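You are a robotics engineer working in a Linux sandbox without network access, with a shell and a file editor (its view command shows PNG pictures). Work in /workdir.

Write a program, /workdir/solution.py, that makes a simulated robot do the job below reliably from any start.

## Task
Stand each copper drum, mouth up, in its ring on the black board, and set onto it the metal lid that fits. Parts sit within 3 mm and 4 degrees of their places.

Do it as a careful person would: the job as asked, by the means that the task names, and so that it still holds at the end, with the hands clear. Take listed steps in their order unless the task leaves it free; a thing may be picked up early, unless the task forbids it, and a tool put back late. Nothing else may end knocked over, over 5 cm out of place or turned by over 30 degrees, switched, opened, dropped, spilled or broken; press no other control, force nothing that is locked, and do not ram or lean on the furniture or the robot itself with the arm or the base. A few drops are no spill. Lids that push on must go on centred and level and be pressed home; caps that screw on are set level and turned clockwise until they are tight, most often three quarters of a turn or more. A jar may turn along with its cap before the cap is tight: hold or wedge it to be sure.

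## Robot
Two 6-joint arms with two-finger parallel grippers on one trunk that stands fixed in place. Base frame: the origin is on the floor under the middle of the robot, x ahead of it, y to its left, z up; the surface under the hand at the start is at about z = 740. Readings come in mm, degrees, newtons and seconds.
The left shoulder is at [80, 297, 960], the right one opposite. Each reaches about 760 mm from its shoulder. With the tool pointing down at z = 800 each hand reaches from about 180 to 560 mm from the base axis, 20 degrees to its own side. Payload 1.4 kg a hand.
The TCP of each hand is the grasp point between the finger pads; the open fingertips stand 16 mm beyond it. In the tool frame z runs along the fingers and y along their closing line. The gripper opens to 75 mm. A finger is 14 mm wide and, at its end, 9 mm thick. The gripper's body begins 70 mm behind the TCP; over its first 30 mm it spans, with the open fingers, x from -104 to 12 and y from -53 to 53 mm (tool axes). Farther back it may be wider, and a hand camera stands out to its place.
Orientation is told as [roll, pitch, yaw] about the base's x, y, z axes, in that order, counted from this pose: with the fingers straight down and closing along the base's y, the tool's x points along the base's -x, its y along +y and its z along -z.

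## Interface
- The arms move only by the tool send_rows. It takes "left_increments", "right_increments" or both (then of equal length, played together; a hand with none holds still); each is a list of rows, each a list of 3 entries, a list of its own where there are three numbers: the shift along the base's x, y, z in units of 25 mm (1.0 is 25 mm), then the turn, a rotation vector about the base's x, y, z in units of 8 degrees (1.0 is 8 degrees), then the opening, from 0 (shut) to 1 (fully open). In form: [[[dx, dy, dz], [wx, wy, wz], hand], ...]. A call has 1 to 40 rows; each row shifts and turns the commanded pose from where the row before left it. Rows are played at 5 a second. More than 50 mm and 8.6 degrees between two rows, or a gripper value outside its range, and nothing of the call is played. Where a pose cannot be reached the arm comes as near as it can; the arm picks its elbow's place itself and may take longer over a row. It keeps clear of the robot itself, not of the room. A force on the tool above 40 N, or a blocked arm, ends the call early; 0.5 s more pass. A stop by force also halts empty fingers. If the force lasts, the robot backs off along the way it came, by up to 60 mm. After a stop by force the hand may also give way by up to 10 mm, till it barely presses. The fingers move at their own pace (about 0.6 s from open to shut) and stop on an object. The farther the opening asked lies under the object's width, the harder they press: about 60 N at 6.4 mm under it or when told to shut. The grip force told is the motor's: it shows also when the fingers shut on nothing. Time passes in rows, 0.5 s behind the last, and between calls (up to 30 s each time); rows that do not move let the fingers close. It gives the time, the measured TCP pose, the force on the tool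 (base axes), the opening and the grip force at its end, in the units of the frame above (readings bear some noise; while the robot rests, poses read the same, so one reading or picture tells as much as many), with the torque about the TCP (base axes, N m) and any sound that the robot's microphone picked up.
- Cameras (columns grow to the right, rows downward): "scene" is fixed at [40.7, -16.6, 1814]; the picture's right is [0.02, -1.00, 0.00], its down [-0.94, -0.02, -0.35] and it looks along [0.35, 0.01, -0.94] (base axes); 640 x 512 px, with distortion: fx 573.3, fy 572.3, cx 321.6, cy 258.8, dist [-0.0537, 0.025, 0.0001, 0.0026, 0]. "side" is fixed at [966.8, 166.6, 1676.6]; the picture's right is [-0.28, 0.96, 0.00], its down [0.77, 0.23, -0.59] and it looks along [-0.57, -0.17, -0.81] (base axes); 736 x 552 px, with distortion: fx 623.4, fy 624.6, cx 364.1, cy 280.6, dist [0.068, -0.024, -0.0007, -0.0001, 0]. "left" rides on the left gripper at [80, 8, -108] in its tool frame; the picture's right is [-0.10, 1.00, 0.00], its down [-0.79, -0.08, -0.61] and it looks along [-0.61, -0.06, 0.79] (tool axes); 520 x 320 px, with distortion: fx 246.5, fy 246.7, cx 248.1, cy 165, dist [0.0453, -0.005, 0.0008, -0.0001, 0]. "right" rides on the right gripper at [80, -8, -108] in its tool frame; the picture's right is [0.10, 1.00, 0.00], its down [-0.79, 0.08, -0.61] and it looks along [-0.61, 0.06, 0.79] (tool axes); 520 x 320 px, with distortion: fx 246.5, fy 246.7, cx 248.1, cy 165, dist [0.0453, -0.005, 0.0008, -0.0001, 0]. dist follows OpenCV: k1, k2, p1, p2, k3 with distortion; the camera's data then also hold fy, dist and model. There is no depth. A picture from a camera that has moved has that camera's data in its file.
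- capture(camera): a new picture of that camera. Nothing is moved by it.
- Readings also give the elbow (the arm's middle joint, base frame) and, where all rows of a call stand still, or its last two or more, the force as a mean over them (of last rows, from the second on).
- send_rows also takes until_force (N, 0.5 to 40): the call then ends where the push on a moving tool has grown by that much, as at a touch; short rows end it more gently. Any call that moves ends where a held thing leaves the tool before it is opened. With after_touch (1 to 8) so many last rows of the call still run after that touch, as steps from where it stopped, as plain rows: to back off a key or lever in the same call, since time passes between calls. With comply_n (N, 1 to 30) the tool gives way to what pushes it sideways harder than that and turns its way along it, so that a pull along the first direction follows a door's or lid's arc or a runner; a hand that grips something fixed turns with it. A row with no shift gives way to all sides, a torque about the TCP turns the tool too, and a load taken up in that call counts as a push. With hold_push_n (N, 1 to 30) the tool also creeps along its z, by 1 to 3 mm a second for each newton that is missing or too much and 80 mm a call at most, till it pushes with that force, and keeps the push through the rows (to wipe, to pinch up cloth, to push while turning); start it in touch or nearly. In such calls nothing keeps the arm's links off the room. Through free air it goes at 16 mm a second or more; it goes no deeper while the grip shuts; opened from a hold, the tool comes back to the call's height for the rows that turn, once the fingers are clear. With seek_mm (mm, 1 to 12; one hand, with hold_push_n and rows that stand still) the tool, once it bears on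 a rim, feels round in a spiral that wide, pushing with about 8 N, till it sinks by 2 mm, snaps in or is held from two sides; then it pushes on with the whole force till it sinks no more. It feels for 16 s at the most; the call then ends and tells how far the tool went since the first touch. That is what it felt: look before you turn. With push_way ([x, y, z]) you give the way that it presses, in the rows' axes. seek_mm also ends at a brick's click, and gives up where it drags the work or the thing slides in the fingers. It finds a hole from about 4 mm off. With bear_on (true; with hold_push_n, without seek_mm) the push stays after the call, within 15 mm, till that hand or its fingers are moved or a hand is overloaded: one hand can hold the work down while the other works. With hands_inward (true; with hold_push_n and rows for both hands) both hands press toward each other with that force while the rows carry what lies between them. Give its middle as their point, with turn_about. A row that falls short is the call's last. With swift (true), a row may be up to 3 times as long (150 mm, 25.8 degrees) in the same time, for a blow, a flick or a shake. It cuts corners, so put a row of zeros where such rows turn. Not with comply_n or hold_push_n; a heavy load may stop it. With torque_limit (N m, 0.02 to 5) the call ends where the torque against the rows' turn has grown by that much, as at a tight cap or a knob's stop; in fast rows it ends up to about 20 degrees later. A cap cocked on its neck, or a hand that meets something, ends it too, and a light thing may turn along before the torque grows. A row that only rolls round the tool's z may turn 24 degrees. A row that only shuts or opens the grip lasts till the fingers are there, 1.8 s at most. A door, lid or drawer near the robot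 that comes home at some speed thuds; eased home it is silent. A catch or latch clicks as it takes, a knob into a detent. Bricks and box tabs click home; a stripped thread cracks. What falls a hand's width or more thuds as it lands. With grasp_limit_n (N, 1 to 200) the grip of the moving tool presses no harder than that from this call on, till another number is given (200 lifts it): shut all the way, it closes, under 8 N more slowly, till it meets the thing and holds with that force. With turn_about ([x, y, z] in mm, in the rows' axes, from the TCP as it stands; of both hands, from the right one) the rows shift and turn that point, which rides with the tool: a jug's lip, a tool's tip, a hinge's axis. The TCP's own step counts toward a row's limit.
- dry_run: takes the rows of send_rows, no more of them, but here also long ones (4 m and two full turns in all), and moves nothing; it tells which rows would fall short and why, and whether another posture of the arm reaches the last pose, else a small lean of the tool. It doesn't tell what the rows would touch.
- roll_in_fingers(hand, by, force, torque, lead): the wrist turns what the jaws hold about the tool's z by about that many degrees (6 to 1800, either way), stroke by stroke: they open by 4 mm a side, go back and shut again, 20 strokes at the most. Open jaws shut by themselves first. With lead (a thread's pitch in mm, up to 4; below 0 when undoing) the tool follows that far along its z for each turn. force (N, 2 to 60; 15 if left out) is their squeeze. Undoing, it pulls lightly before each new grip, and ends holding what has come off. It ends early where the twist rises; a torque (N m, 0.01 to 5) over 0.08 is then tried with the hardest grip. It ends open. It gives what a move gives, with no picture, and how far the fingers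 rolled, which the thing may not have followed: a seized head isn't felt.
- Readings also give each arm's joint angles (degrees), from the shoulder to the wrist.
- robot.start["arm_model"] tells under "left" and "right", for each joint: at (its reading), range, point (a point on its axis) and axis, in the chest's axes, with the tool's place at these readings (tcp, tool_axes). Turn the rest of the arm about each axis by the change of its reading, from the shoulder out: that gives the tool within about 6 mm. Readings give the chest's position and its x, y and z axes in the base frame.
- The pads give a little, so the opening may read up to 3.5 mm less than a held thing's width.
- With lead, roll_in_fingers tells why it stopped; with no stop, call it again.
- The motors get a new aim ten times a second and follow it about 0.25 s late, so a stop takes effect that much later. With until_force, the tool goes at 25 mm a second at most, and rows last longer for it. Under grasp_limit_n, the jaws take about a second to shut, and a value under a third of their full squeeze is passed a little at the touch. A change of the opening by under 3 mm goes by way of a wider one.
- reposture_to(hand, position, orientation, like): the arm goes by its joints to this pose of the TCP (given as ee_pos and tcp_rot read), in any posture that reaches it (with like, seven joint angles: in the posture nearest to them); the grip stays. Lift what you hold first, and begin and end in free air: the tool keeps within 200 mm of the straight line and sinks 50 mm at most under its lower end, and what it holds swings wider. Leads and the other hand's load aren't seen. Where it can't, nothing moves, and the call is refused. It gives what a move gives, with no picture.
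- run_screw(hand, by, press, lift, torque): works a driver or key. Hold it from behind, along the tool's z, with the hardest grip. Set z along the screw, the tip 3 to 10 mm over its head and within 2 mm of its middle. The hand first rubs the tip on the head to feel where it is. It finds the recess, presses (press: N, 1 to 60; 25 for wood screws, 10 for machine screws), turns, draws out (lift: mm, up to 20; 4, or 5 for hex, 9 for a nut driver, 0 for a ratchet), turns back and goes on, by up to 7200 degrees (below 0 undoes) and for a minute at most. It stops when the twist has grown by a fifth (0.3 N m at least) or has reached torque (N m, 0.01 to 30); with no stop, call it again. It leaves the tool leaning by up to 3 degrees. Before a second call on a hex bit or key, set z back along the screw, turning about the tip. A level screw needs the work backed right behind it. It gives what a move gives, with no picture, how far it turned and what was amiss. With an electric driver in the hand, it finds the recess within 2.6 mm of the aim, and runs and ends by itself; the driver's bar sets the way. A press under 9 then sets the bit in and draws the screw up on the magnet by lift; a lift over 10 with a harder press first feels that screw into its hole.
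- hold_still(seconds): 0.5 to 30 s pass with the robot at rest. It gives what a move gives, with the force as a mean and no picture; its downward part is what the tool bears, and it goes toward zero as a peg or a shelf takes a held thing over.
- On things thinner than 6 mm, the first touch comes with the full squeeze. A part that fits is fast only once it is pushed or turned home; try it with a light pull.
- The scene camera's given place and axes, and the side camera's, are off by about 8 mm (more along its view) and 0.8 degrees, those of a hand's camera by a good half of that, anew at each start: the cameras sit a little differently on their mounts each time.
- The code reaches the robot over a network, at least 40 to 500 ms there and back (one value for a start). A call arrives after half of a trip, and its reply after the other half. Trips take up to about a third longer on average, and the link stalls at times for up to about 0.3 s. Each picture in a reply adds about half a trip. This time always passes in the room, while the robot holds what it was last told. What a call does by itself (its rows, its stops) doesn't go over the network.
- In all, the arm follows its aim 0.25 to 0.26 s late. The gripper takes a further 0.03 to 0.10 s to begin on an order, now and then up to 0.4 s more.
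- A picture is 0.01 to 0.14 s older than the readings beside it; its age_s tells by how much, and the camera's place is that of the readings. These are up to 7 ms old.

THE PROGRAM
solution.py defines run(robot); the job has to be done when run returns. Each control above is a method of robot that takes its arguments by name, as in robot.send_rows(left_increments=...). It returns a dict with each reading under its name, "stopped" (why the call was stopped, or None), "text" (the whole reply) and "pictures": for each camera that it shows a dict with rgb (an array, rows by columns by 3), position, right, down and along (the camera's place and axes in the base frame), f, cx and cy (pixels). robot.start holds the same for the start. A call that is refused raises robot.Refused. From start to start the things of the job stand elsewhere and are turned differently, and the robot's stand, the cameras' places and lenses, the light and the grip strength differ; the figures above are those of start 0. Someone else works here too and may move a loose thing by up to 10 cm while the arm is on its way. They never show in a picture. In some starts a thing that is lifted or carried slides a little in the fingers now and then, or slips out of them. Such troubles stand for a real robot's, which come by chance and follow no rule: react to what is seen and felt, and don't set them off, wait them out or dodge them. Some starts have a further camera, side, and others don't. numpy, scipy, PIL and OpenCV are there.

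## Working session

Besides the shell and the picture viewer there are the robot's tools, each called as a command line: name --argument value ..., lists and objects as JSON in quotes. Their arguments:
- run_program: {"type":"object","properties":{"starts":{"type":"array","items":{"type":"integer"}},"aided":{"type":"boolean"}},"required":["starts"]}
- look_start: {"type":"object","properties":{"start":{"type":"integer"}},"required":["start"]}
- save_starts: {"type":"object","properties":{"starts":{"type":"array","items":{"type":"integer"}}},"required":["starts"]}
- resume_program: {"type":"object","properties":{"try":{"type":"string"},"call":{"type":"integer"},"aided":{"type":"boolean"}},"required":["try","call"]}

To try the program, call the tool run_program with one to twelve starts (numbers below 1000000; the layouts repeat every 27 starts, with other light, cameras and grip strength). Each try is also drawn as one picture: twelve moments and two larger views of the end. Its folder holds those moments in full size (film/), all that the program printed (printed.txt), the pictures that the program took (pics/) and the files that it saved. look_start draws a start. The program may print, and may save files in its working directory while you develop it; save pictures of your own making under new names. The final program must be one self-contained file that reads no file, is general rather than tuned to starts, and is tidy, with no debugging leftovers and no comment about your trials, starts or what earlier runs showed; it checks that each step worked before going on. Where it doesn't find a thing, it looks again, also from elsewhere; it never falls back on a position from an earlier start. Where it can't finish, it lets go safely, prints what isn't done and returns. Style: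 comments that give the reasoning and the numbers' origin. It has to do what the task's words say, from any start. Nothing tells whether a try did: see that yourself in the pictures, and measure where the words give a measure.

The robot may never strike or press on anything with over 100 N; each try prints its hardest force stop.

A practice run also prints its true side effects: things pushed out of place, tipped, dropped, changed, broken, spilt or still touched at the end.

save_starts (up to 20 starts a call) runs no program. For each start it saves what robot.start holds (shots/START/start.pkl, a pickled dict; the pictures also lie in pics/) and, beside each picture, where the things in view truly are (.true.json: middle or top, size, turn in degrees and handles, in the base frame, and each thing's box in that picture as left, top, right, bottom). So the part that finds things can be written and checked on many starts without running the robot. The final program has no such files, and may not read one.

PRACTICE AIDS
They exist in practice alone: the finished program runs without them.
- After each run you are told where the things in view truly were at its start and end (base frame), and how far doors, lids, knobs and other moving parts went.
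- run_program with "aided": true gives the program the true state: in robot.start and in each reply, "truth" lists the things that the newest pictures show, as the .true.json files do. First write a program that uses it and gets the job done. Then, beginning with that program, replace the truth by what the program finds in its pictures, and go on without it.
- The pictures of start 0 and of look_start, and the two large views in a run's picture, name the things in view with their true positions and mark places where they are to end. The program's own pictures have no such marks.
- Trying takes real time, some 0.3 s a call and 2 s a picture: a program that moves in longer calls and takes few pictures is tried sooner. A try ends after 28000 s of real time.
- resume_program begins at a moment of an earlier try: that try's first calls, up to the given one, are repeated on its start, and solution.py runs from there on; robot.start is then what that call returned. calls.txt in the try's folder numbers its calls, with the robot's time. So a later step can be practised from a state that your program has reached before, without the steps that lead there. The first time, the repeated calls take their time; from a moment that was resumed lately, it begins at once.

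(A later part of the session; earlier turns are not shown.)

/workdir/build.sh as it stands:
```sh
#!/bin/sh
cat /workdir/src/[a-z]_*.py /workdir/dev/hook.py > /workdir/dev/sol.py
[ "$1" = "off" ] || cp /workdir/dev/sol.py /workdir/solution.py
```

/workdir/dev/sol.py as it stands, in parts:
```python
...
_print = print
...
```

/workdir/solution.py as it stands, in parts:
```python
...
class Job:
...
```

```bash
cd /workdir; ls runs/021_start2046 runs/021_start2041; head -70 runs/021_start2046/calls.txt | cut -c1-200; cat runs/021_start2041/printed.txt; ls runs/021_start2046/pics | head -60; cat dev/rp.py; cat dev/replay.py; cat dev/ov.py
```

```text
runs/021_start2041:
calls.txt
film
film.png
pics
printed.txt
solution.py

runs/021_start2046:
calls.txt
film
film.png
pics
printed.txt
solution.py
1 1.4 s hold_still
2 1.8 s capture
3 3.5 s hold_still
4 4.0 s capture
5 5.3 s reposture_to
6 6.4 s reposture_to
7 11.6 s send_rows
8 12.8 s reposture_to
9 17.4 s send_rows
10 18.7 s reposture_to
11 19.2 s capture
12 20.6 s capture
13 27.5 s send_rows
14 28.0 s capture
15 30.9 s send_rows
16 31.5 s capture
17 35.2 s send_rows
18 35.6 s capture
19 40.2 s send_rows
20 40.7 s capture
21 47.4 s send_rows
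22 48.5 s reposture_to
23 57.6 s send_rows
24 58.1 s capture
25 60.8 s send_rows
26 61.3 s capture
27 63.7 s send_rows
28 64.3 s capture
29 67.0 s send_rows
30 67.8 s capture
31 72.5 s send_rows
32 73.7 s reposture_to
33 78.1 s capture
34 88.5 s send_rows
35 90.4 s send_rows
36 90.8 s capture
37 94.6 s send_rows
38 99.8 s send_rows
39 100.9 s reposture_to
40 101.4 s capture
41 113.2 s send_rows
42 114.9 s send_rows
43 116.7 s send_rows
44 117.2 s capture
45 120.2 s send_rows
46 120.7 s capture
47 124.0 s send_rows
48 125.8 s send_rows
49 126.2 s capture
50 129.5 s send_rows
51 131.6 s send_rows
52 132.1 s capture
53 135.1 s send_rows
54 142.3 s send_rows
55 144.2 s send_rows
56 144.7 s capture
57 147.9 s send_rows
58 149.8 s send_rows
59 150.2 s capture
60 155.1 s send_rows
61 155.6 s capture
62 159.2 s send_rows
63 159.7 s capture
64 163.6 s send_rows
65 164.0 s capture
66 167.6 s send_rows
67 168.1 s capture
68 172.0 s send_rows
69 172.5 s capture
70 176.4 s send_rows
A step did not work: the small drum is not where it was seen.
A step did not work: the small drum is not where it was seen.
A step did not work: the small drum is not where it was seen.
A step did not work: the small drum is not where it was seen.
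A step did not work: the medium drum is not where it was seen.
A step did not work: too little of the board is in view.
A step did not work: the medium drum is not where it was seen.
A step did not work: the small lid is not where it was seen.
A step did not work: the small lid is not where it was seen.
A step did not work: the small lid is not where it was seen.
No hand can take the small lid from where it is.
Not in place: large lid, small lid.
000_left.json
000_left.png
000_right.json
000_right.png
000_scene.json
000_scene.png
000_side.json
000_side.png
002_left.json
002_left.png
004_right.json
004_right.png
014_scene.json
014_scene.png
015_side.json
015_side.png
018_left.json
018_left.png
020_left.json
020_left.png
023_left.json
023_left.png
025_left.json
025_left.png
032_right.json
032_right.png
034_right.json
034_right.png
037_right.json
037_right.png
039_right.json
039_right.png
043_scene.json
043_scene.png
047_right.json
047_right.png
053_scene.json
053_scene.png
058_right.json
058_right.png
061_right.json
061_right.png
064_right.json
064_right.png
068_right.json
068_right.png
073_right.json
073_right.png
076_right.json
076_right.png
079_right.json
079_right.png
082_right.json
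082_right.png
084_right.json
084_right.png
086_right.json
086_right.png
089_right.json
089_right.png
"""rp.py RUN : replays a log through dev/sol.py and prints its notes"""
import sys, time; sys.path.insert(0, '/workdir/dev')
import sol
from replay import Replay, Done
try: sol.run(Replay(sys.argv[1]))
except Done as e: print('done', e)
"""python3 dev/replay.py RUN [solution-file] : replays the logged replies; every View.fit result is kept in FITS."""
import sys, pickle, glob, os, numpy as np, cv2, re
class Done(BaseException): pass
class Replay:
    class Refused(Exception): pass
    def __init__(s, run):
        s.log = pickle.load(open(run + '/log.pkl', 'rb')); s.i = 0
        s.files = [f for f in sorted(glob.glob(run + '/pics/*.png'), key=lambda f: int(os.path.basename(f).split('_')[0])) if not os.path.basename(f).startswith('000')]
        s.p = 0; s.start = s.log[0][2]
        for c, p in s.start['pictures'].items(): p['rgb'] = cv2.imread(f'{run}/pics/000_{c}.png')[..., ::-1]
    def __getattr__(s, k):
        def f(**kw):
            s.i += 1
            if s.i >= len(s.log) or s.log[s.i][0] != k: raise Done(f'call {s.i}: {k}')
            o = dict(s.log[s.i][2]); o['pictures'] = {c: dict(p) for c, p in o['pictures'].items()}
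            for c, p in o['pictures'].items():
                assert s.files[s.p].endswith(c + '.png'), (s.files[s.p], c)
                p['rgb'] = cv2.imread(s.files[s.p])[..., ::-1]; p['file'] = s.files[s.p]; s.p += 1
            return o
        return f
def harvest(run, quiet=True):
    """Re-run the run's own solution; returns its module dict and a list of fits (picture, placement, tint, free, edges, pose, tubes, match, caller)."""
    import runpy, io, contextlib, inspect
    g = {'__name__': 'sol_replay'}; import types
    mod = types.ModuleType('sol_replay'); sys.modules['sol_replay'] = mod
    exec(compile(open(run + '/solution.py').read(), 'solution.py', 'exec'), mod.__dict__)
    V = mod.View; fits = []; init, fit = V.__init__, V.fit
    def i2(self, picture, *a, **k): init(self, picture, *a, **k); self.picture = picture
    def f2(self, edges, start, expected, slack, tubes=(), *a, **k):
        m = fit(self, edges, start, expected, slack, tubes, *a, **k)
        st = [f.function for f in inspect.stack(0)[1:7]]
        part = next((f.frame.f_locals['part'] for f in inspect.stack(0)[1:7] if 'part' in f.frame.f_locals), None)
        fits.append(dict(file=self.picture.get('file'), cam={k: v for k, v in self.picture.items() if k != 'rgb'}, placement=self.placement, tint=self.tint, free=np.packbits(self.free), pose=m.pose, start=start, score=m.score, share=m.share, count=m.count,
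                         tubes=[(t.frame, t.inner, t.outer, t.foot, t.top) for t in tubes], stack=st, name=part.name if part is not None and edges is part.edges else 'board', call=mod._REC.n))
        return m
    V.__init__, V.fit = i2, f2
    with contextlib.redirect_stdout(io.StringIO() if quiet else sys.stdout):
        try: mod.run(Replay(run))
        except Done as e: print('done', e, file=sys.stderr)
        except Exception as e: print('exc', repr(e), file=sys.stderr)
    best = {}
    for f in fits:
        k = (f['file'], f['name'])
        if k not in best or f['score'] > best[k]['score']: best[k] = f
    out = list(best.values()); pickle.dump(out, open(run + '/fits.pkl', 'wb'))
    return out
if __name__ == '__main__':
    for r in sys.argv[1:]: print(r, len(harvest(r)))
import sys, pickle, os; sys.path.insert(0, '/workdir/dev')
from sol import *
import replay
def fits(run):
    return pickle.load(open(run + '/fits.pkl', 'rb')) if os.path.exists(run + '/fits.pkl') else replay.harvest(run)
def view_of(f):
    rgb = cv2.imread(f['file'])[..., ::-1]; v = View({**f['cam'], 'rgb': rgb}, f['placement'], f['tint'])
    v.free = np.unpackbits(f['free'])[:rgb.shape[0] * rgb.shape[1]].reshape(rgb.shape[:2]); return v
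def edges_of(f):
    if f['name'] == 'board': return board_edges()
    s, k = f['name'].split(); return Part(k, SIZES.index(s)).edges
def draw(f, frame=None, S=3, v=None, e=None):
    v = v or view_of(f); e = e or edges_of(f); frame = f['pose'] if frame is None else frame
    e = e.outline(carry_points(inverse(frame), v.eye[None])[0]); e = e[v.showing(e, frame, [Tube(*t) for t in f['tubes']])]
    img = cv2.resize(cv2.imread(f['file']), None, fx=S, fy=S, interpolation=cv2.INTER_CUBIC)
    P = v.project(carry_points(frame, e.point))
    if not len(P): return img
    found, n, clear = v.trace(e, frame, 2); ok = clear & (np.abs(((P - found) * n).sum(1)) < .9)
    for p, o, c in zip(P, ok, clear):
        cv2.circle(img, tuple(np.rint((p + .5) * S * 4 - 2).astype(int)), 6, (0, 255, 0) if o else (0, 255, 255) if c else (0, 0, 255), -1, cv2.LINE_AA, 2)
    lo = np.maximum((P.min(0) - 22) * S, 0).astype(int); hi = ((P.max(0) + 22) * S).astype(int)
    img = img[lo[1]:hi[1], lo[0]:hi[0]].copy()
    cv2.putText(img, f"{f['call']} {f['name']} {f['score']:.2f}", (3, 14), 0, .5, (255, 255, 0), 1)
    return img
def sheet(imgs, path, cols=3, w=520, h=440):
    cells = []
    for im in imgs:
        k = min(w / im.shape[1], h / im.shape[0]); im = cv2.resize(im, None, fx=k, fy=k, interpolation=cv2.INTER_AREA)
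        c = np.zeros((h, w, 3), np.uint8); c[:im.shape[0], :im.shape[1]] = im[:h, :w]; cells.append(c)
    while len(cells) % cols: cells.append(np.zeros((h, w, 3), np.uint8))
    cv2.imwrite(path, np.vstack([np.hstack(cells[i:i + cols]) for i in range(0, len(cells), cols)]))
if __name__ == '__main__':
    F = fits(sys.argv[1]); want = sys.argv[2:]
    sel = [f for w in want for f in F if f['call'] == int(w.split(':')[0]) and (':' not in w or w.split(':')[1] in f['name'])]
    sheet([draw(f) for f in sel], '/tmp/m.png', cols=3 if len(sel) > 4 else 2, w=520 if len(sel) > 4 else 700, h=440 if len(sel) > 4 else 520)
```

save_starts --starts '[2041,2046]'

```text
shots/2041: start.pkl, pics/000_scene.true.json, pics/000_right.true.json, pics/000_left.true.json, pics/000_side.true.json
shots/2046: start.pkl, pics/000_scene.true.json, pics/000_right.true.json, pics/000_left.true.json, pics/000_side.true.json
```

```bash
cd /workdir; python3 - <<'E'
import cv2, numpy as np
def sheet(files, path, cols, w, h):
    cells=[]
    for f in files:
        im=cv2.imread(f); k=min(w/im.shape[1],h/im.shape[0]); im=cv2.resize(im,None,fx=k,fy=k,interpolation=cv2.INTER_AREA if k<1 else cv2.INTER_CUBIC)
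        c=np.zeros((h,w,3),np.uint8); c[:im.shape[0],:im.shape[1]]=im[:h,:w]; cv2.putText(c,f.split('/')[-1],(3,14),0,.5,(255,255,0),1); cells.append(c)
    while len(cells)%cols: cells.append(np.zeros((h,w,3),np.uint8))
    cv2.imwrite(path,np.vstack([np.hstack(cells[i:i+cols]) for i in range(0,len(cells),cols)]))
p='runs/021_start2046/pics/'
sheet([p+'014_scene.png',p+'015_side.png'],'/tmp/a.png',2,800,620)
sheet([p+n+'.png' for n in '018_left 020_left 023_left 025_left 032_right 034_right 037_right 039_right 047_right'.split()],'/tmp/b.png',3,520,320)
E
ls runs/021_start2041/pics | grep png | head -50 | tr '\n' ' '
```

```text
000_left.png 000_right.png 000_scene.png 000_side.png 002_left.png 004_right.png 013_scene.png 014_side.png 017_left.png 019_left.png 022_left.png 024_left.png 030_right.png 032_right.png 035_right.png 037_right.png 041_scene.png 045_right.png 050_scene.png 054_right.png 059_scene.png 063_right.png 068_scene.png 071_left.png 073_left.png 079_right.png 081_right.png 083_right.png 086_right.png 091_right.png 096_right.png 098_right.png 103_right.png 107_scene.png 110_left.png 112_left.png 118_left.png 121_left.png 123_left.png 127_left.png 131_left.png 135_left.png 140_left.png 143_left.png 147_left.png 151_scene.png 154_left.png 156_left.png 158_left.png 164_left.png 
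```

View /tmp/a.png

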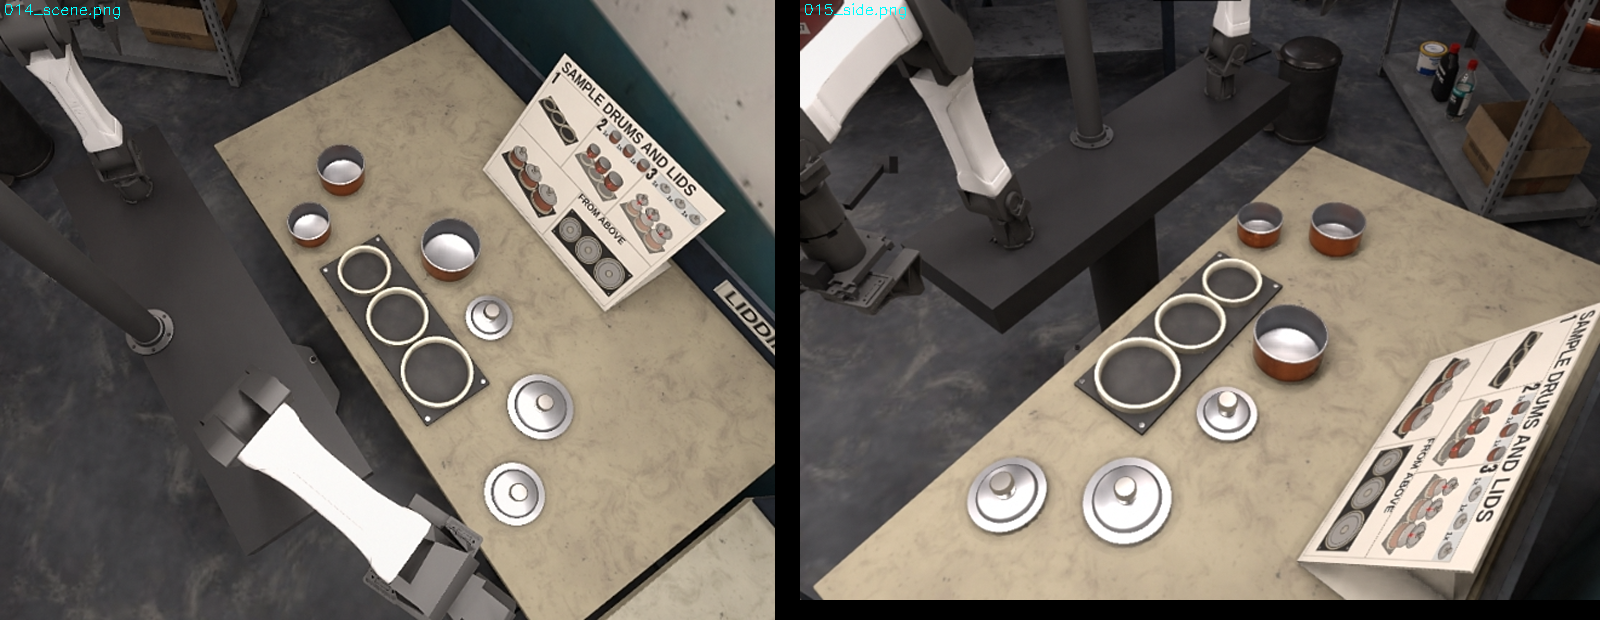

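View /tmp/b.png

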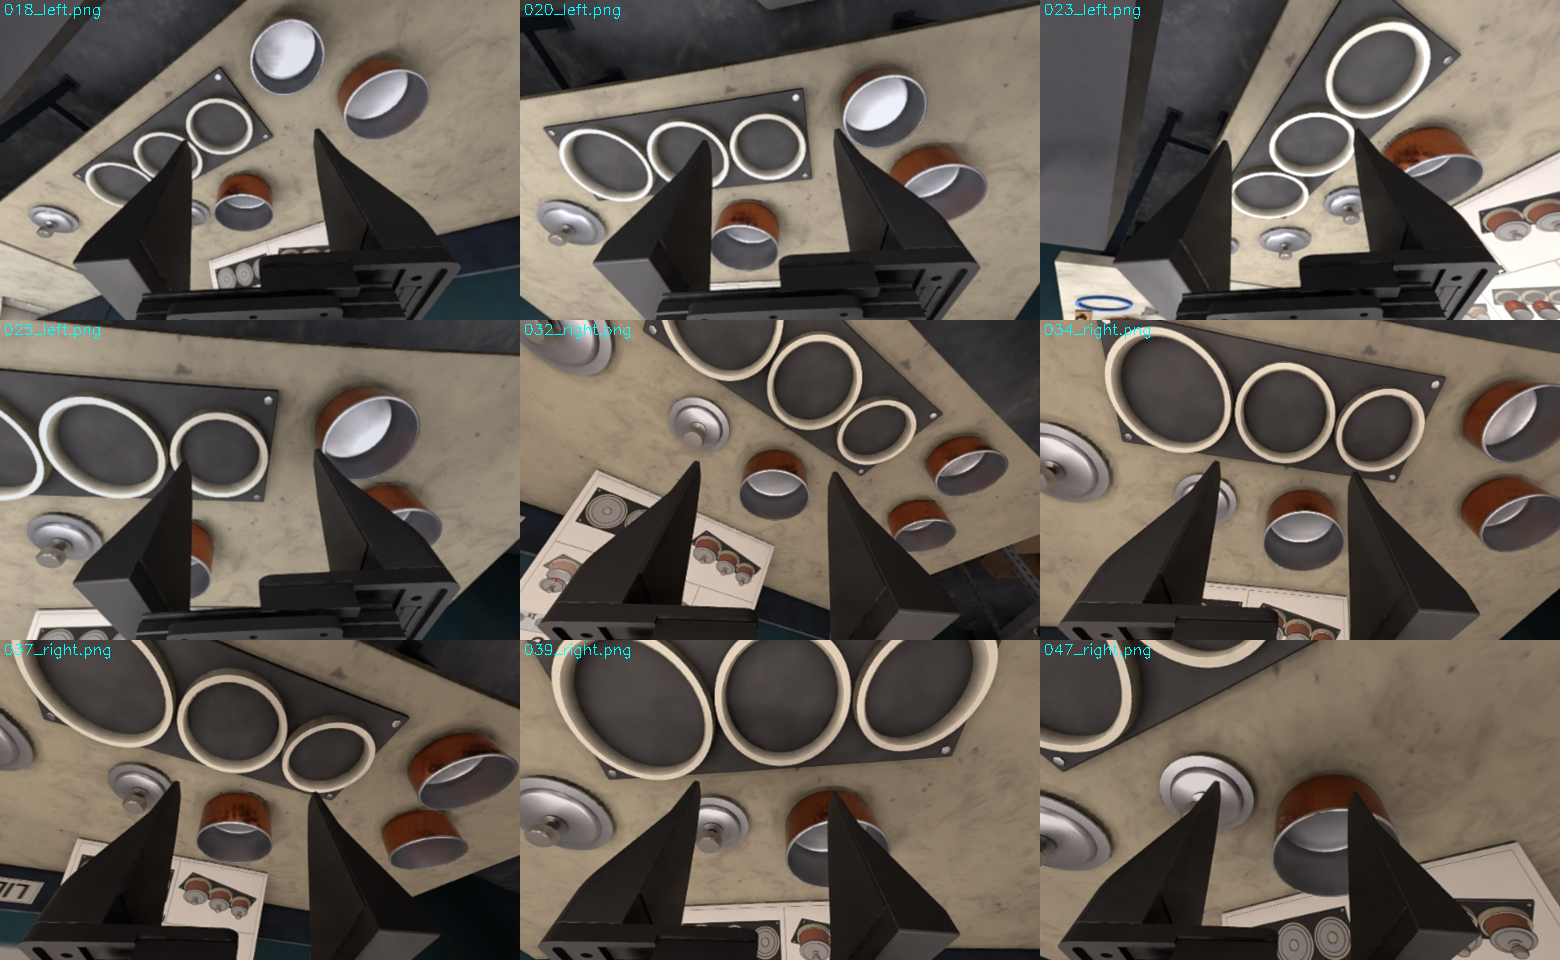

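```bash
cd /workdir; cat > dev/short.py <<'E'


# ======== development only: stop after a few troubles
_att = Job.attempt
_BAD = [0]
class _Enough(BaseException): pass
def _at(self, step, *a):
    ok = _att(self, step, *a)
    _BAD[0] += not ok
    if _BAD[0] >= 5: raise _Enough()
    return ok
Job.attempt = _at
_run2 = run
def run(robot):
    try: _run2(robot)
    except _Enough: _print('ENOUGH')
E
./build.sh; cat dev/short.py >> solution.py
```

```text
(no output)
```

run_program --starts '[2046,2041]' --aided true

```text
start 2046: the program ran to its end; ended at 579 s after 273 calls; force stops 0; side effects: none; picture: runs/023_start2046/film.png
truly, at the start (base frame, mm): small sample drum middle [330.0, 79.0, 766.0], turned 34.0 degrees; small sample lid middle [529.0, -298.0, 764.0], turned -92.0 degrees; medium sample drum middle [459.0, 158.0, 770.0], turned 38.0 degrees; medium sample lid middle [360.0, -600.0, 764.0], turned -63.0 degrees; large sample drum middle [540.0, -140.0, 774.0], turned -90.0 degrees; large sample lid middle [501.0, -500.0, 764.0], turned -119.0 degrees
truly, at the end (base frame, mm): small sample drum middle [372.0, -71.0, 774.0], turned -23.0 degrees; small sample lid middle [373.0, -72.0, 817.0], turned -31.0 degrees; medium sample drum middle [373.0, -195.0, 778.0], turned -98.0 degrees; medium sample lid middle [373.0, -195.0, 825.0], turned -15.0 degrees; large sample drum middle [373.0, -334.0, 782.0], turned -67.0 degrees; large sample lid middle [372.0, -333.0, 833.0], turned -179.0 degrees
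A step did not work: the left arm stopped in row 13 (left hand): the held thing left the tool; the commanded pose is now the measured one.
All drums stand in their rings with their lids on.
cpu 70.175662158

start 2041: the program ran to its end; ended at 948 s after 307 calls; force stops 0; side effects: none; picture: runs/023_start2041/film.png
truly, at the start (base frame, mm): small sample drum middle [369.0, 102.0, 766.0], turned -100.0 degrees; small sample lid middle [459.0, -282.0, 764.0], turned -90.0 degrees; medium sample drum middle [520.0, 52.0, 770.0], turned 130.0 degrees; medium sample lid middle [308.0, -591.0, 764.0], turned -144.0 degrees; large sample drum middle [469.0, -133.0, 774.0], turned -90.0 degrees; large sample lid middle [487.0, -412.0, 764.0], turned -76.0 degrees; leaflet middle [762.0, -210.0, 873.0], turned -90.0 degrees
truly, at the end (base frame, mm): small sample drum middle [303.0, -70.0, 774.0], turned -81.0 degrees; small sample lid middle [459.0, -282.0, 764.0], turned -90.0 degrees; medium sample drum middle [303.0, -195.0, 778.0], turned -46.0 degrees; medium sample lid middle [308.0, -591.0, 764.0], turned -144.0 degrees; large sample drum middle [302.0, -336.0, 782.0], turned -121.0 degrees; large sample lid middle [302.0, -336.0, 833.0], turned -104.0 degrees
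A step did not work: the small drum is not where it was seen.
A step did not work: the small drum is not where it was seen.
A step did not work: the small drum slid in the fingers and was set back.
A step did not work: the small drum is not where it was seen.
A step did not work: the medium drum is not where it was seen.
cpu 1352.369896427
ENOUGH
```

```bash
cd /workdir; grep -v ' mv ' runs/023_start2046/notes.txt | cut -c1-220 | head -70
```

```text
[ 22 p  8] left mount [0.8 2.9 2.9] 1.0
[ 22 p  8]   board 0.96 255 [12.2 -4.4  9.1 -1.4 -0.9  4.8]
[ 22 p  8]   board 0.95 312 [ 3.1 -3.   7.5 -1.2 -0.7  4.9]
[ 22 p  8]   board 0.92 291 [-7.3 -7.2 10.3 -2.5 -0.2  4.8]
[ 22 p  8]   board 0.96 214 [ 6.8 -3.   6.8 -1.3 -1.   5.2]
[ 32 p 12] right mount [-2.9 -1.1 -7.2] 1.0
[ 32 p 12]   board 0.96 243 [-3.8  3.4 -0.3  0.5  0.3 -3.9]
[ 32 p 12]   board 0.95 345 [-11.3   1.   -0.4   0.1   0.5  -3.9]
[ 32 p 12]   board 0.91 231 [-9.1  2.3 -0.9  1.4  0.4 -3.8]
[ 32 p 12]   board 0.94 234 [-6.8  3.4 -0.3  0.6  0.4 -4.3]
[ 32 p 12] calibrated [ 370.2 -193.7    0.2   -0.6    0.6   -0.1    1.3   -0.    -5.     1.1   -0.5    0.5   -0.1    0.6   -3.4] [0.7 0.7 0.5 0.5 0.4 0.3] 0.93 0.92
[ 33 p 13]   found medium lid 0.94 [ 359.7 -597.6  740. ] 0.0
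[ 33 p 13]   found large lid 0.94 [ 500.2 -496.7  740. ] 0.0
[ 33 p 13]   found small lid 0.94 [ 527.6 -295.1  740. ] 0.0
[ 33 p 13]   found large drum 0.93 [ 536.2 -139.1  740. ] 0.0
[ 33 p 13]   found small drum 0.91 [325.9  78.1 740. ] 0.0
[ 33 p 13]   found medium drum 0.9 [453.3 156.6 740. ] 0.0
[ 33 p 13] PLAN large drum right [ 536.2 -139.1  740. ] [ -8.5 -59.5  64. ] lean 0 -30.0 -10.0 0.5 [ 370.8 -332.3  748. ] True
[ 36 p 14]   see large drum 0.88 0.96 146 [ 2.7  4.8  3.   0.3 -0.2 -0. ]
[ 36 p 14]   miss [  1.4  -5.  -51.9]
[ 39 p 15]   see large drum 0.87 0.95 141 [0.1 1.  0.2 0.2 0.  0. ]
[ 39 p 15]   miss [ -0.3  -0.3 -27.8]
[ 41 p 16]   see large drum 0.73 0.85 136 [-0.2 -0.2 -0.4 -0.  -0.4 -0. ]
[ 41 p 16]   miss [ 1.   0.4 -1.8]
[ 42 p 16]   shut 4.0
[ 44 p 17]   held 0.66 0.76 126 3.7 [-2.8 -0.5 -0.2 -0.5  0.3 -0. ] tcp in part [ -7.3 -57.9  65.4]
[ 48 p 18]   held 0.75 0.85 124 3.6 [-0.2  0.3 -0.4 -0.3  0.5 -0. ] tcp in part [ -7.6 -58.7  65.3]
[ 48 p 18]   board 0.99 117 [ 0.7 -1.1 -0.5 -0.4  0.3 -0.1]
[ 48 p 18]   OFFSET [ 2.3 -1.3 44.5] 0.7 height 24.0 aim [0. 0.]
[ 51 p 19]   held 0.72 0.82 122 3.5 [-0.2 -0.1  0.2 -0.   0.  -0. ] tcp in part [ -7.5 -58.6  65. ]
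[ 51 p 19]   board 0.98 112 [ 1.  -1.3  0.1 -0.3  0.1 -0.1]
[ 51 p 19]   OFFSET [ 1.  -1.3 23.3] 0.5 height 24.0 aim [0. 0.]
[ 53 p 20]   held 0.76 0.85 127 3.5 [ 0.3  0.4 -0.2  0.1 -0.1 -0. ] tcp in part [ -7.6 -58.8  65.3]
[ 53 p 20]   board 0.99 99 [ 1.7 -1.3 -0.6 -0.3 -0.  -0.1]
[ 53 p 20]   OFFSET [ 1.1 -1.4  0.5] 0.3 height -3.2 aim [0. 0.]
[ 55 p 21]   held 0.66 0.76 121 3.5 [-0.4 -0.3  0.4 -0.   0.2 -0. ] tcp in part [ -7.5 -58.5  64.8]
[ 55 p 21]   board 0.99 107 [ 0.5  0.5  0.3 -0.2  0.1  0.2]
[ 55 p 21]   OFFSET [ 1.9 -0.5  4.2] 0.7 height 3.0 aim [-0.8  0.8]
[ 57 p 22]   held 0.7 0.78 126 3.5 [ 0.1 -0.  -0.3  0.  -0.1  0. ] tcp in part [ -7.5 -58.5  65.2]
[ 57 p 22]   board 0.99 110 [ 0.5  0.5 -0.2 -0.3  0.2  0.1]
[ 57 p 22]   OFFSET [ 1.1 -0.1  2.8] 0.4 height 3.0 aim [-0.8  0.8]
[ 59 p 23]   held 0.68 0.77 123 3.5 [ 0.1  0.2  0.  -0.   0.   0. ] tcp in part [ -7.5 -58.7  65.1]
[ 59 p 23]   board 0.99 108 [ 1.1  0.8 -0.5 -0.3  0.   0.2]
[ 59 p 23]   OFFSET [0.5 0.5 0.7] 0.2 height -3.8 aim [-0.8  0.8]
[ 63 p 24]   board 1.0 158 [ 0.9 -0.8 -0.9 -0.4  0.2  0.1]
[ 63 p 24]   INSPECT large drum 0.65 [ 0.7  0.7 -0. ] 0.1 at [ 370.8 -332.3  748. ]
[ 67 p 25]   confirm small lid 0.94 [ 0.   0.  -1.3  0.   0.1  0. ]
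[ 67 p 25]   confirm medium lid 0.94 [ 0.  -0.  -1.  -0.   0.1  0. ]
[ 67 p 25]   confirm large lid 0.94 [-0.  -0.  -1.5  0.   0.1  0. ]
[ 67 p 25]   confirm small drum 0.92 [ 0.  -0.1  5.3 -0.2  0.1 -0. ]
[ 67 p 25]   confirm medium drum 0.88 [-0.1 -0.7  8.   0.2 -0.2 -0. ]
[ 67 p 25]   confirm large drum 0.84 [-0.8  0.   1.2  0.   0.5 -0. ]
[ 67 p 25] PLAN medium drum left [453.3 156.6 740. ] [ -1.9 -51.5  56. ] lean 30 -20.0 -70.0 22.9 [515. -95. 740.] False
[ 70 p 26]   see medium drum 0.86 0.95 130 [ 2.2  4.6 -1.1  0.1 -0.3  0. ]
[ 70 p 26]   miss [  0.5  -3.7 -60.8]
[ 72 p 27]   see medium drum 0.82 0.93 107 [ 0.5  1.7 -0.1 -0.   0.1 -0. ]
[ 72 p 27]   miss [  0.9  -2.4 -28. ]
[ 77 p 28]   see medium drum 0.83 0.94 84 [-0.8 -0.9  0.3 -0.  -0.  -0. ]
[ 77 p 28]   miss [-0.   1.3 -0. ]
[ 78 p 28]   shut 3.6
[ 80 p 29]   held 0.83 0.95 80 3.6 [-0.3  0.3 -1.2 -0.3  0.5  0. ] tcp in part [ -1.9 -50.9  56.8]
[ 82 p 29] STOPPED stopped in row 13 (left hand): the held thing left the tool; the commanded pose is now the measured one
A step did not work: the left arm stopped in row 13 (left hand): the held thing left the tool; the commanded pose is now the measured one.
[ 89 p 30]   confirm small lid 0.94 [ 0.   0.  -1.5 -0.   0.2  0. ]
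[ 89 p 30]   confirm medium lid 0.94 [ 0.  -0.  -0.9 -0.   0.1  0. ]
[ 89 p 30]   confirm large lid 0.94 [ 0.  -0.  -1.5  0.   0.1  0. ]
[ 89 p 30]   confirm small drum 0.92 [-0.1 -0.5  6.2 -0.2  0.1 -0. ]
[ 89 p 30]   confirm large drum 0.84 [-0.7  0.1  1.1  0.   0.5 -0. ]
[ 89 p 30]   found medium drum 0.86 [510.3  -0.5 740. ] 0.0
[ 89 p 30] PLAN medium drum right [510.3  -0.5 740. ] [-8.5 51.5 56. ] lean 0 120.0 10.0 1.6 [ 370.2 -193.7  748. ] True
```

```bash
cd /workdir; grep -v ' mv ' runs/023_start2041/notes.txt | cut -c1-200 | head -130
```

```text
[ 22 p  8] left mount [-2.8  2.3 -1.3] 1.0
[ 22 p  8]   board 0.94 153 [-11.1 -25.3  -4.5   0.8   2.8  -4. ]
[ 22 p  8]   board 0.96 236 [ -3.6 -28.6  -2.3   0.5   2.5  -3.8]
[ 22 p  8]   board 0.92 111 [  6.5 -27.   -4.5   1.5   2.   -4.2]
[ 22 p  8]   board 0.93 134 [  0.1 -25.5  -1.9   0.6   2.6  -3.6]
[ 32 p 12] right mount [ 2.8 -1.7 -0.1] 1.0
[ 32 p 12]   board 0.95 240 [ 10.  -38.2  -1.2  -0.9   0.2   1.8]
[ 32 p 12]   board 0.96 230 [  9.  -35.8  -0.7  -0.7   0.6   1.8]
[ 32 p 12]   board 0.93 190 [ 14.5 -35.5   0.2  -1.2  -0.1   1.4]
[ 32 p 12]   board 0.9 198 [  9.9 -37.3  -0.6  -0.9   0.6   1.4]
[ 32 p 12] calibrated [ 306.9 -197.    -0.4    1.    -0.4    0.5   -2.1    2.     3.8   -1.    -0.1   -0.2   -0.5   -0.6    1.6] [0.5 0.5 0.4 0.3 0.5 0.3] 0.52
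[ 33 p 13]   found medium lid 0.93 [ 310.5 -591.9  740. ] 0.0
[ 33 p 13]   found large lid 0.9 [ 492.  -413.5  740. ] 0.0
[ 33 p 13]   found small lid 0.88 [ 464.3 -284.9  740. ] 0.0
[ 33 p 13]   found large drum 0.81 [ 473.6 -141.9  740. ] 0.0
[ 33 p 13]   found medium drum 0.66 [525.3  42.  740. ] 0.0
[ 33 p 13]   found small drum 0.82 [ 435.  -230.1  781.9] 25.62
[ 33 p 13] PLAN small drum right [ 435.  -230.1  781.9] [ -6.7 -44.5  48. ] lean 8 -10.0 30.0 5.9 [307.7 -72.4 748. ] True
[ 36 p 14]   see small drum 0.04 0.06 137 [ 1.9 -0.9 -2.6 -0.9 -0.6  0. ]
A step did not work: the small drum is not where it was seen.
[ 40 p 15]   confirm small lid 0.88 [ 0.1  1.7 -2.4 -0.1  0.1  0. ]
[ 40 p 15]   confirm medium lid 0.93 [ 0.2  0.4 -0.6  0.1 -0.   0. ]
[ 40 p 15]   confirm large lid 0.91 [ 0.1  0.3 -2.   0.3  0.1  0. ]
[ 40 p 15]   confirm medium drum 0.68 [ 1.3  2.1  2.5  0.3 -0.5  0. ]
[ 40 p 15]   confirm large drum 0.78 [ 0.6  1.7  3.4  0.3 -0.5 -0. ]
[ 40 p 15]   found small drum 0.73 [ 432.8 -229.2  781.9] 25.51
[ 40 p 15] PLAN small drum right [ 432.8 -229.2  781.9] [ -5.4 -44.5  48. ] lean 14 10.0 30.0 7.7 [307.7 -72.4 748. ] True
[ 43 p 16]   see small drum 0.11 0.12 138 [-16.4  -7.5 -16.7   1.3  -1.4   0. ]
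A step did not work: the small drum is not where it was seen.
[ 47 p 17]   confirm small lid 0.88 [ 0.5  1.7 -2.5 -0.2 -0.2  0. ]
[ 47 p 17]   confirm medium lid 0.93 [ 0.1  0.3 -0.3  0.2 -0.1  0. ]
[ 47 p 17]   confirm large lid 0.91 [ 0.2  0.6 -2.4  0.2  0.2  0. ]
[ 47 p 17]   confirm medium drum 0.67 [ 0.1  1.9  3.3  0.7 -0.3  0. ]
[ 47 p 17]   confirm large drum 0.75 [ 0.8  2.1  3.2  0.3 -0.5 -0. ]
[ 47 p 17]   found small drum 0.71 [529.6  43.4 746.2] 0.85
[ 47 p 17] PLAN small drum left [529.6  43.4 746.2] [-8.5 44.5 48. ] lean 0 50.0 -10.0 2.0 [307.7 -72.4 748. ] True
[ 50 p 18]   see small drum 0.91 0.99 136 [-15.6  -1.7  21.8   0.8   0.5   0. ]
[ 50 p 18]   miss [-11.2  -6.9 -38. ]
[ 52 p 19]   see small drum 0.86 0.95 128 [-2.8 -1.1 -0.8  0.3 -0.3  0. ]
[ 52 p 19]   miss [ -1.9  -0.8 -27.4]
[ 54 p 20]   see small drum 0.74 0.85 122 [-1.  -0.7 -4.3  0.1  0.2  0. ]
[ 54 p 20]   miss [-0.6 -0.4 -3. ]
[ 58 p 21]   see small drum 0.74 0.86 120 [ 0.4  0.1 -0.2 -0.   0.   0. ]
[ 58 p 21]   miss [0.7 1.1 0.2]
[ 59 p 21]   shut 2.4
[ 61 p 22]   held 0.87 0.96 122 2.8 [-16.5 -14.4  -1.3  -0.7   2.4   0. ] tcp in part [10.7 43.5 48.2]
A step did not work: the small drum slid in the fingers and was set back.
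[ 76 p 23]   confirm small lid 0.88 [ 0.6  1.6 -2.7 -0.3 -0.1  0. ]
[ 76 p 23]   confirm medium lid 0.93 [ 0.3  0.6 -0.7  0.2  0.   0. ]
[ 76 p 23]   confirm large lid 0.9 [ 0.4  0.9 -2.4  0.3 -0.   0. ]
[ 76 p 23]   confirm small drum 0.55 [-4.4 -0.2 -2.2  0.   0.1 -0. ]
[ 76 p 23]   confirm medium drum 0.75 [-6.4 -2.9 -5.6 -0.3 -1.7 -0. ]
[ 76 p 23]   confirm large drum 0.85 [ 0.9  1.5  3.4  0.3 -0.6  0. ]
[ 76 p 23]   confirm small drum 0.55 [-4.4 -0.2 -2.2  0.   0.1 -0. ]
[ 76 p 23]   found small drum 0.67 [ 433.2 -229.4  782. ] 25.41
[ 76 p 23] PLAN small drum right [ 433.2 -229.4  782. ] [ -6.7 -44.5  48. ] lean 8 -30.0 30.0 7.3 [307.7 -72.4 748. ] True
[ 79 p 24]   see small drum 0.2 0.25 130 [-16.4 -17.4 -15.1  -2.4   0.4   0. ]
A step did not work: the small drum is not where it was seen.
[ 83 p 25]   confirm small lid 0.88 [ 0.6  1.9 -2.9 -0.3 -0.   0. ]
[ 83 p 25]   confirm medium lid 0.93 [ 0.2  0.5 -0.5  0.2 -0.1  0. ]
[ 83 p 25]   confirm large lid 0.9 [ 0.3  1.  -2.5  0.4  0.2  0. ]
[ 83 p 25]   confirm medium drum 0.58 [-6.1 -3.3 -5.1 -0.  -1.6 -0. ]
[ 83 p 25]   confirm large drum 0.82 [ 1.1  1.6  3.3  0.2 -0.7 -0. ]
[ 83 p 25]   confirm medium drum 0.58 [-6.1 -3.3 -5.1 -0.  -1.6 -0. ]
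[ 85 p 26]   confirm medium drum 0.0 [0. 0. 0. 0. 0. 0.]
[ 87 p 27]   confirm medium drum 0.89 [-17.7  -7.3  -6.3   0.7   0.2   0. ]
[ 87 p 27]   found medium drum 0.89 [507.3  35.  740. ] 0.0
[ 87 p 27]   found small drum 0.87 [371.6 103.5 740. ] 0.0
[ 89 p 27] PLAN large drum right [ 473.6 -141.9  740. ] [-8.5 59.5 64. ] lean 0 20.0 -10.0 0.0 [ 305.9 -335.6  748. ] True
[ 92 p 28]   see large drum 0.93 1.0 138 [ 2.2  7.6  2.4 -0.1 -0.2 -0. ]
[ 92 p 28]   miss [  4.7  -5.9 -59.6]
[ 94 p 29]   see large drum 0.83 0.91 136 [-0.7  0.8 -0.3 -0.1  0.2 -0. ]
[ 94 p 29]   miss [  1.3  -1.1 -27.6]
[ 96 p 30]   see large drum 0.75 0.85 119 [-0.5  0.3 -0.2 -0.1  0.1 -0. ]
[ 96 p 30]   miss [-0.4 -0.4  0.3]
[ 97 p 30]   shut 3.9
[ 99 p 31]   held 0.84 0.95 110 3.8 [ 0.4  1.5  2.3  0.3 -0.4 -0. ] tcp in part [-8.4 58.  61.3]
[103 p 32]   held 0.75 0.89 106 3.8 [-0.2 -0.5 -0.5  0.1 -1.3 -0. ] tcp in part [-7.  58.8 61.5]
[103 p 32]   board 0.97 261 [-2.5 -2.4 -1.3 -0.6  0.3  0. ]
[103 p 32]   OFFSET [ 3.   4.  42.6] 1.9 height 24.0 aim [0. 0.]
[105 p 33]   held 0.67 0.79 108 3.8 [ 0.2  0.  -0.2 -0.4  0.1 -0. ] tcp in part [-7.2 58.4 62.2]
[105 p 33]   board 0.96 260 [-3.1 -1.6 -1.3 -0.6  0.3  0.1]
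[105 p 33]   OFFSET [-0.6  0.7 22.8] 0.2 height 24.0 aim [0. 0.]
[107 p 34]   held 0.6 0.76 109 3.8 [-0.   0.4  0.8 -0.3  0.9 -0. ] tcp in part [-8.  57.5 61.7]
[107 p 34]   board 0.97 233 [-1.6 -2.7 -1.6 -0.6  0.2 -0.1]
[107 p 34]   OFFSET [0.5 1.7 0.9] 0.8 height -3.2 aim [0. 0.]
[109 p 35]   held 0.58 0.75 107 3.8 [ 0.1 -0.2 -0.   0.6  0.1  0. ] tcp in part [-8.3 58.2 61.2]
[109 p 35]   board 0.98 234 [-1.3 -2.3 -1.  -0.5  0.2 -0.2]
[109 p 35]   OFFSET [3.2 1.4 5.1] 1.4 height 3.0 aim [-0.  -0.9]
[111 p 36]   held 0.58 0.76 108 3.8 [-0.  -0.  -0.1  0.   0.  -0. ] tcp in part [-8.4 58.3 61.3]
[111 p 36]   board 0.97 232 [-2.9 -1.2 -1.5 -0.7  0.4  0.1]
[111 p 36]   OFFSET [ 0.9 -1.6  0.9] 0.3 height 3.0 aim [-0.  -0.9]
[113 p 37]   held 0.56 0.71 106 3.8 [-0.4 -0.1 -0.1 -0.1 -1.   0. ] tcp in part [-7.  58.6 61.3]
[113 p 37]   board 0.97 228 [-1.7 -1.  -1.6 -0.6  0.2  0.1]
[113 p 37]   OFFSET [ 0.2 -1.5  0.8] 1.1 height -3.8 aim [-0.  -0.9]
[117 p 38]   board 0.96 277 [-2.1 -1.2 -1.2 -0.5  0.2  0.1]
[117 p 38]   INSPECT large drum 0.85 [ 0.7 -1.5  0.2] 0.2 at [ 305.9 -335.6  748. ]
[121 p 39]   confirm small lid 0.87 [ 0.4  1.5 -2.1 -0.  -0.   0. ]
[121 p 39]   confirm medium lid 0.93 [ 0.3  0.6 -0.7  0.1 -0.1  0. ]
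[121 p 39]   confirm large lid 0.9 [ 0.3  0.8 -2.4  0.3  0.1  0. ]
[121 p 39]   confirm small drum 0.08 [-5.1 -1.1 -2.5 -0.1  0.1 -0. ]
[121 p 39]   confirm medium drum 0.65 [ 2.8 -4.8  2.7  1.2 -0.5  0. ]
[121 p 39]   confirm large drum 0.57 [ 1.4 -2.6  2.9  0.  -1.   0. ]
[121 p 39]   confirm small drum 0.08 [-5.1 -1.1 -2.5 -0.1  0.1 -0. ]
[123 p 40]   confirm small drum 0.0 [0. 0. 0. 0. 0. 0.]
[125 p 41]   confirm small drum 0.86 [-0.  -0.7 -0.5  0.4  0.3  0. ]
[127 p 41] PLAN medium drum right [507.3  35.  740. ] [-8.5 51.5 56. ] lean 0 140.0 -10.0 4.9 [ 306.9 -197.   748. ] True
[131 p 42]   see medium drum 0.92 0.99 139 [ 3.4  0.1  3.7  0.9 -0.7 -0. ]
[131 p 42]   miss [ -4.2   1.7 -57.3]
[133 p 43]   see medium drum 0.92 0.99 126 [ 1.1 -0.6  0.7  0.2 -0.2 -0. ]
[133 p 43]   miss [ -3.1  -0.  -28.2]
[137 p 44]   see medium drum 0.77 0.85 129 [-0.7  0.1 -0.4 -0.   0.2  0. ]
[137 p 44]   miss [-0.7 -0.7  0.2]
[138 p 44]   shut 4.8
[140 p 45]   held 0.75 0.85 117 4.8 [-1.6  0.  -0.4  0.5 -0.4 -0. ] tcp in part [-8.9 49.3 56.7]
[144 p 46]   held 0.8 0.89 119 4.5 [-0.1 -0.5 -0.5  0.5 -0.8  0. ] tcp in part [-8.3 50.4 56.7]
[144 p 46]   board 0.94 267 [-0.5 -1.1  0.3 -0.1  0.1 -0.2]
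[144 p 46]   OFFSET [ 1.1  1.2 44.5] 1.4 height 24.0 aim [0. 0.]
[146 p 47]   held 0.75 0.9 119 4.5 [-0.1  0.4  0.7  0.2  1.2 -0. ] tcp in part [-9.3 50.  55.8]
[146 p 47]   board 0.91 257 [-1.  -1.   0.6 -0.2  0.2 -0.2]
[146 p 47]   OFFSET [ 1.7  0.2 23.9] 0.9 height 24.0 aim [0. 0.]
[148 p 48]   held 0.77 0.9 119 4.5 [-0. -0. -0. -0.  0. -0.] tcp in part [-9.3 50.  55.9]
[148 p 48]   board 0.97 235 [-0.7  0.6  0.2 -0.1  0.   0.1]
[148 p 48]   OFFSET [ 1.  -1.   0.6] 0.5 height -3.2 aim [0. 0.]
[150 p 49]   held 0.8 0.93 119 4.5 [ 0.1 -0.1 -0.   0.  -0.  -0. ] tcp in part [-9.4 50.1 55.9]
[150 p 49]   board 0.98 233 [-0.9  0.8  0.6 -0.1  0.   0. ]
[150 p 49]   OFFSET [1.9 0.3 3.1] 0.2 height 3.0 aim [-0.4  0.7]
[152 p 50]   held 0.81 0.94 119 4.5 [-0.  0. -0. -0. -0. -0.] tcp in part [-9.3 50.1 56. ]
[152 p 50]   board 0.96 233 [-0.9  0.7  0.7 -0.2  0.1  0. ]
[152 p 50]   OFFSET [2.1 1.  4.4] 0.4 height 3.0 aim [-0.4  0.7]
```

```bash
cd /workdir; cat > dev/sheet.py <<'E'
"""sheet.py OUT COLS W H files..."""
import cv2, numpy as np, sys
def sheet(files, path, cols, w, h):
    cells=[]
    for f in files:
        im=cv2.imread(f); k=min(w/im.shape[1],h/im.shape[0]); im=cv2.resize(im,None,fx=k,fy=k,interpolation=cv2.INTER_AREA if k<1 else cv2.INTER_CUBIC)
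        c=np.zeros((h,w,3),np.uint8); c[:im.shape[0],:im.shape[1]]=im[:h,:w]; p=f.split('/'); cv2.putText(c,(p[-3][-9:]+' ' if len(p)>2 else '')+p[-1][:-4],(3,14),0,.5,(255,255,0),1); cells.append(c)
    while len(cells)%cols: cells.append(np.zeros((h,w,3),np.uint8))
    cv2.imwrite(path,np.vstack([np.hstack(cells[i:i+cols]) for i in range(0,len(cells),cols)]))
if __name__=='__main__': sheet(sys.argv[5:], sys.argv[1], *map(int, sys.argv[2:5]))
E
p=runs/021_start2041/pics; python3 dev/sheet.py /tmp/a.png 2 760 600 $p/013_scene.png $p/014_side.png $p/000_scene.png $p/000_side.png
ls runs/021_start2046/pics/*.png | sed -n 17,120p | xargs -n1 basename | tr '\n' ' '; echo; ls runs/023_start2046/pics/*.png | head -30 | xargs -n1 basename | tr '\n' ' '; cat runs/021_start2041/pics/013_scene.json runs/021_start2041/pics/014_side.json
```

```text
043_scene.png 047_right.png 053_scene.png 058_right.png 061_right.png 064_right.png 068_right.png 073_right.png 076_right.png 079_right.png 082_right.png 084_right.png 086_right.png 089_right.png 091_right.png 094_right.png 098_right.png 1002_right.png 1004_right.png 1009_right.png 1011_right.png 1016_right.png 1018_right.png 1021_right.png 1023_right.png 1026_right.png 1028_right.png 1032_right.png 1034_right.png 1037_right.png 103_scene.png 1040_right.png 1045_right.png 1047_right.png 1050_right.png 1052_right.png 1056_right.png 1061_right.png 1071_scene.png 1072_side.png 1074_left.png 1076_left.png 1078_left.png 107_left.png 1083_right.png 1087_right.png 1089_right.png 1092_right.png 1096_right.png 1101_right.png 1106_right.png 110_left.png 1111_right.png 1116_right.png 1121_right.png 1126_right.png 112_left.png 1131_right.png 1136_right.png 1142_right.png 1147_right.png 1152_right.png 1157_right.png 1162_right.png 1167_right.png 116_left.png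 1172_right.png 1177_right.png 1182_right.png 1187_right.png 1192_right.png 1200_right.png 120_left.png 1211_scene.png 1212_side.png 1214_left.png 1216_left.png 1218_left.png 1224_right.png 1227_right.png 1231_right.png 1234_right.png 1238_right.png 1243_right.png 1247_right.png 1249_right.png 1252_right.png 1254_right.png 1256_right.png 1259_right.png 1261_right.png 1266_right.png 1268_right.png 1272_right.png 1274_right.png 1279_right.png 1281_right.png 1287_right.png 1289_right.png 1293_right.png 1295_right.png 1299_right.png 1304_right.png 1314_scene.png 
000_left.png 000_right.png 000_scene.png 000_side.png 002_left.png 004_right.png 014_scene.png 015_side.png 018_left.png 020_left.png 023_left.png 025_left.png 032_right.png 034_right.png 037_right.png 039_right.png 043_scene.png 047_right.png 051_right.png 053_right.png 057_right.png 063_right.png 066_right.png 069_right.png 071_right.png 074_right.png 076_right.png 081_right.png 086_scene.png 090_left.png {"position": [-172.2, -1588.6, 1794.3], "right": [0.9298, -0.3681, 0.0], "down": [-0.2048, -0.5173, -0.8309], "along": [0.3058, 0.7726, -0.5564], "f": 648.7, "cx": 321.6, "cy": 258.8, "fy": 647.6, "dist": [-0.0537, 0.025, 0.0001, 0.0026, 0], "model": "radial", "age_s": 0.029}{"position": [28.8, -968.3, 1424.0], "right": [0.9148, -0.404, 0.0], "down": [-0.2555, -0.5784, -0.7747], "along": [0.313, 0.7087, -0.6323], "f": 580.6, "cx": 364.1, "cy": 280.6, "fy": 581.7, "dist": [0.068, -0.024, -0.0007, -0.0001, 0], "model": "radial", "age_s": 0.039}
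```

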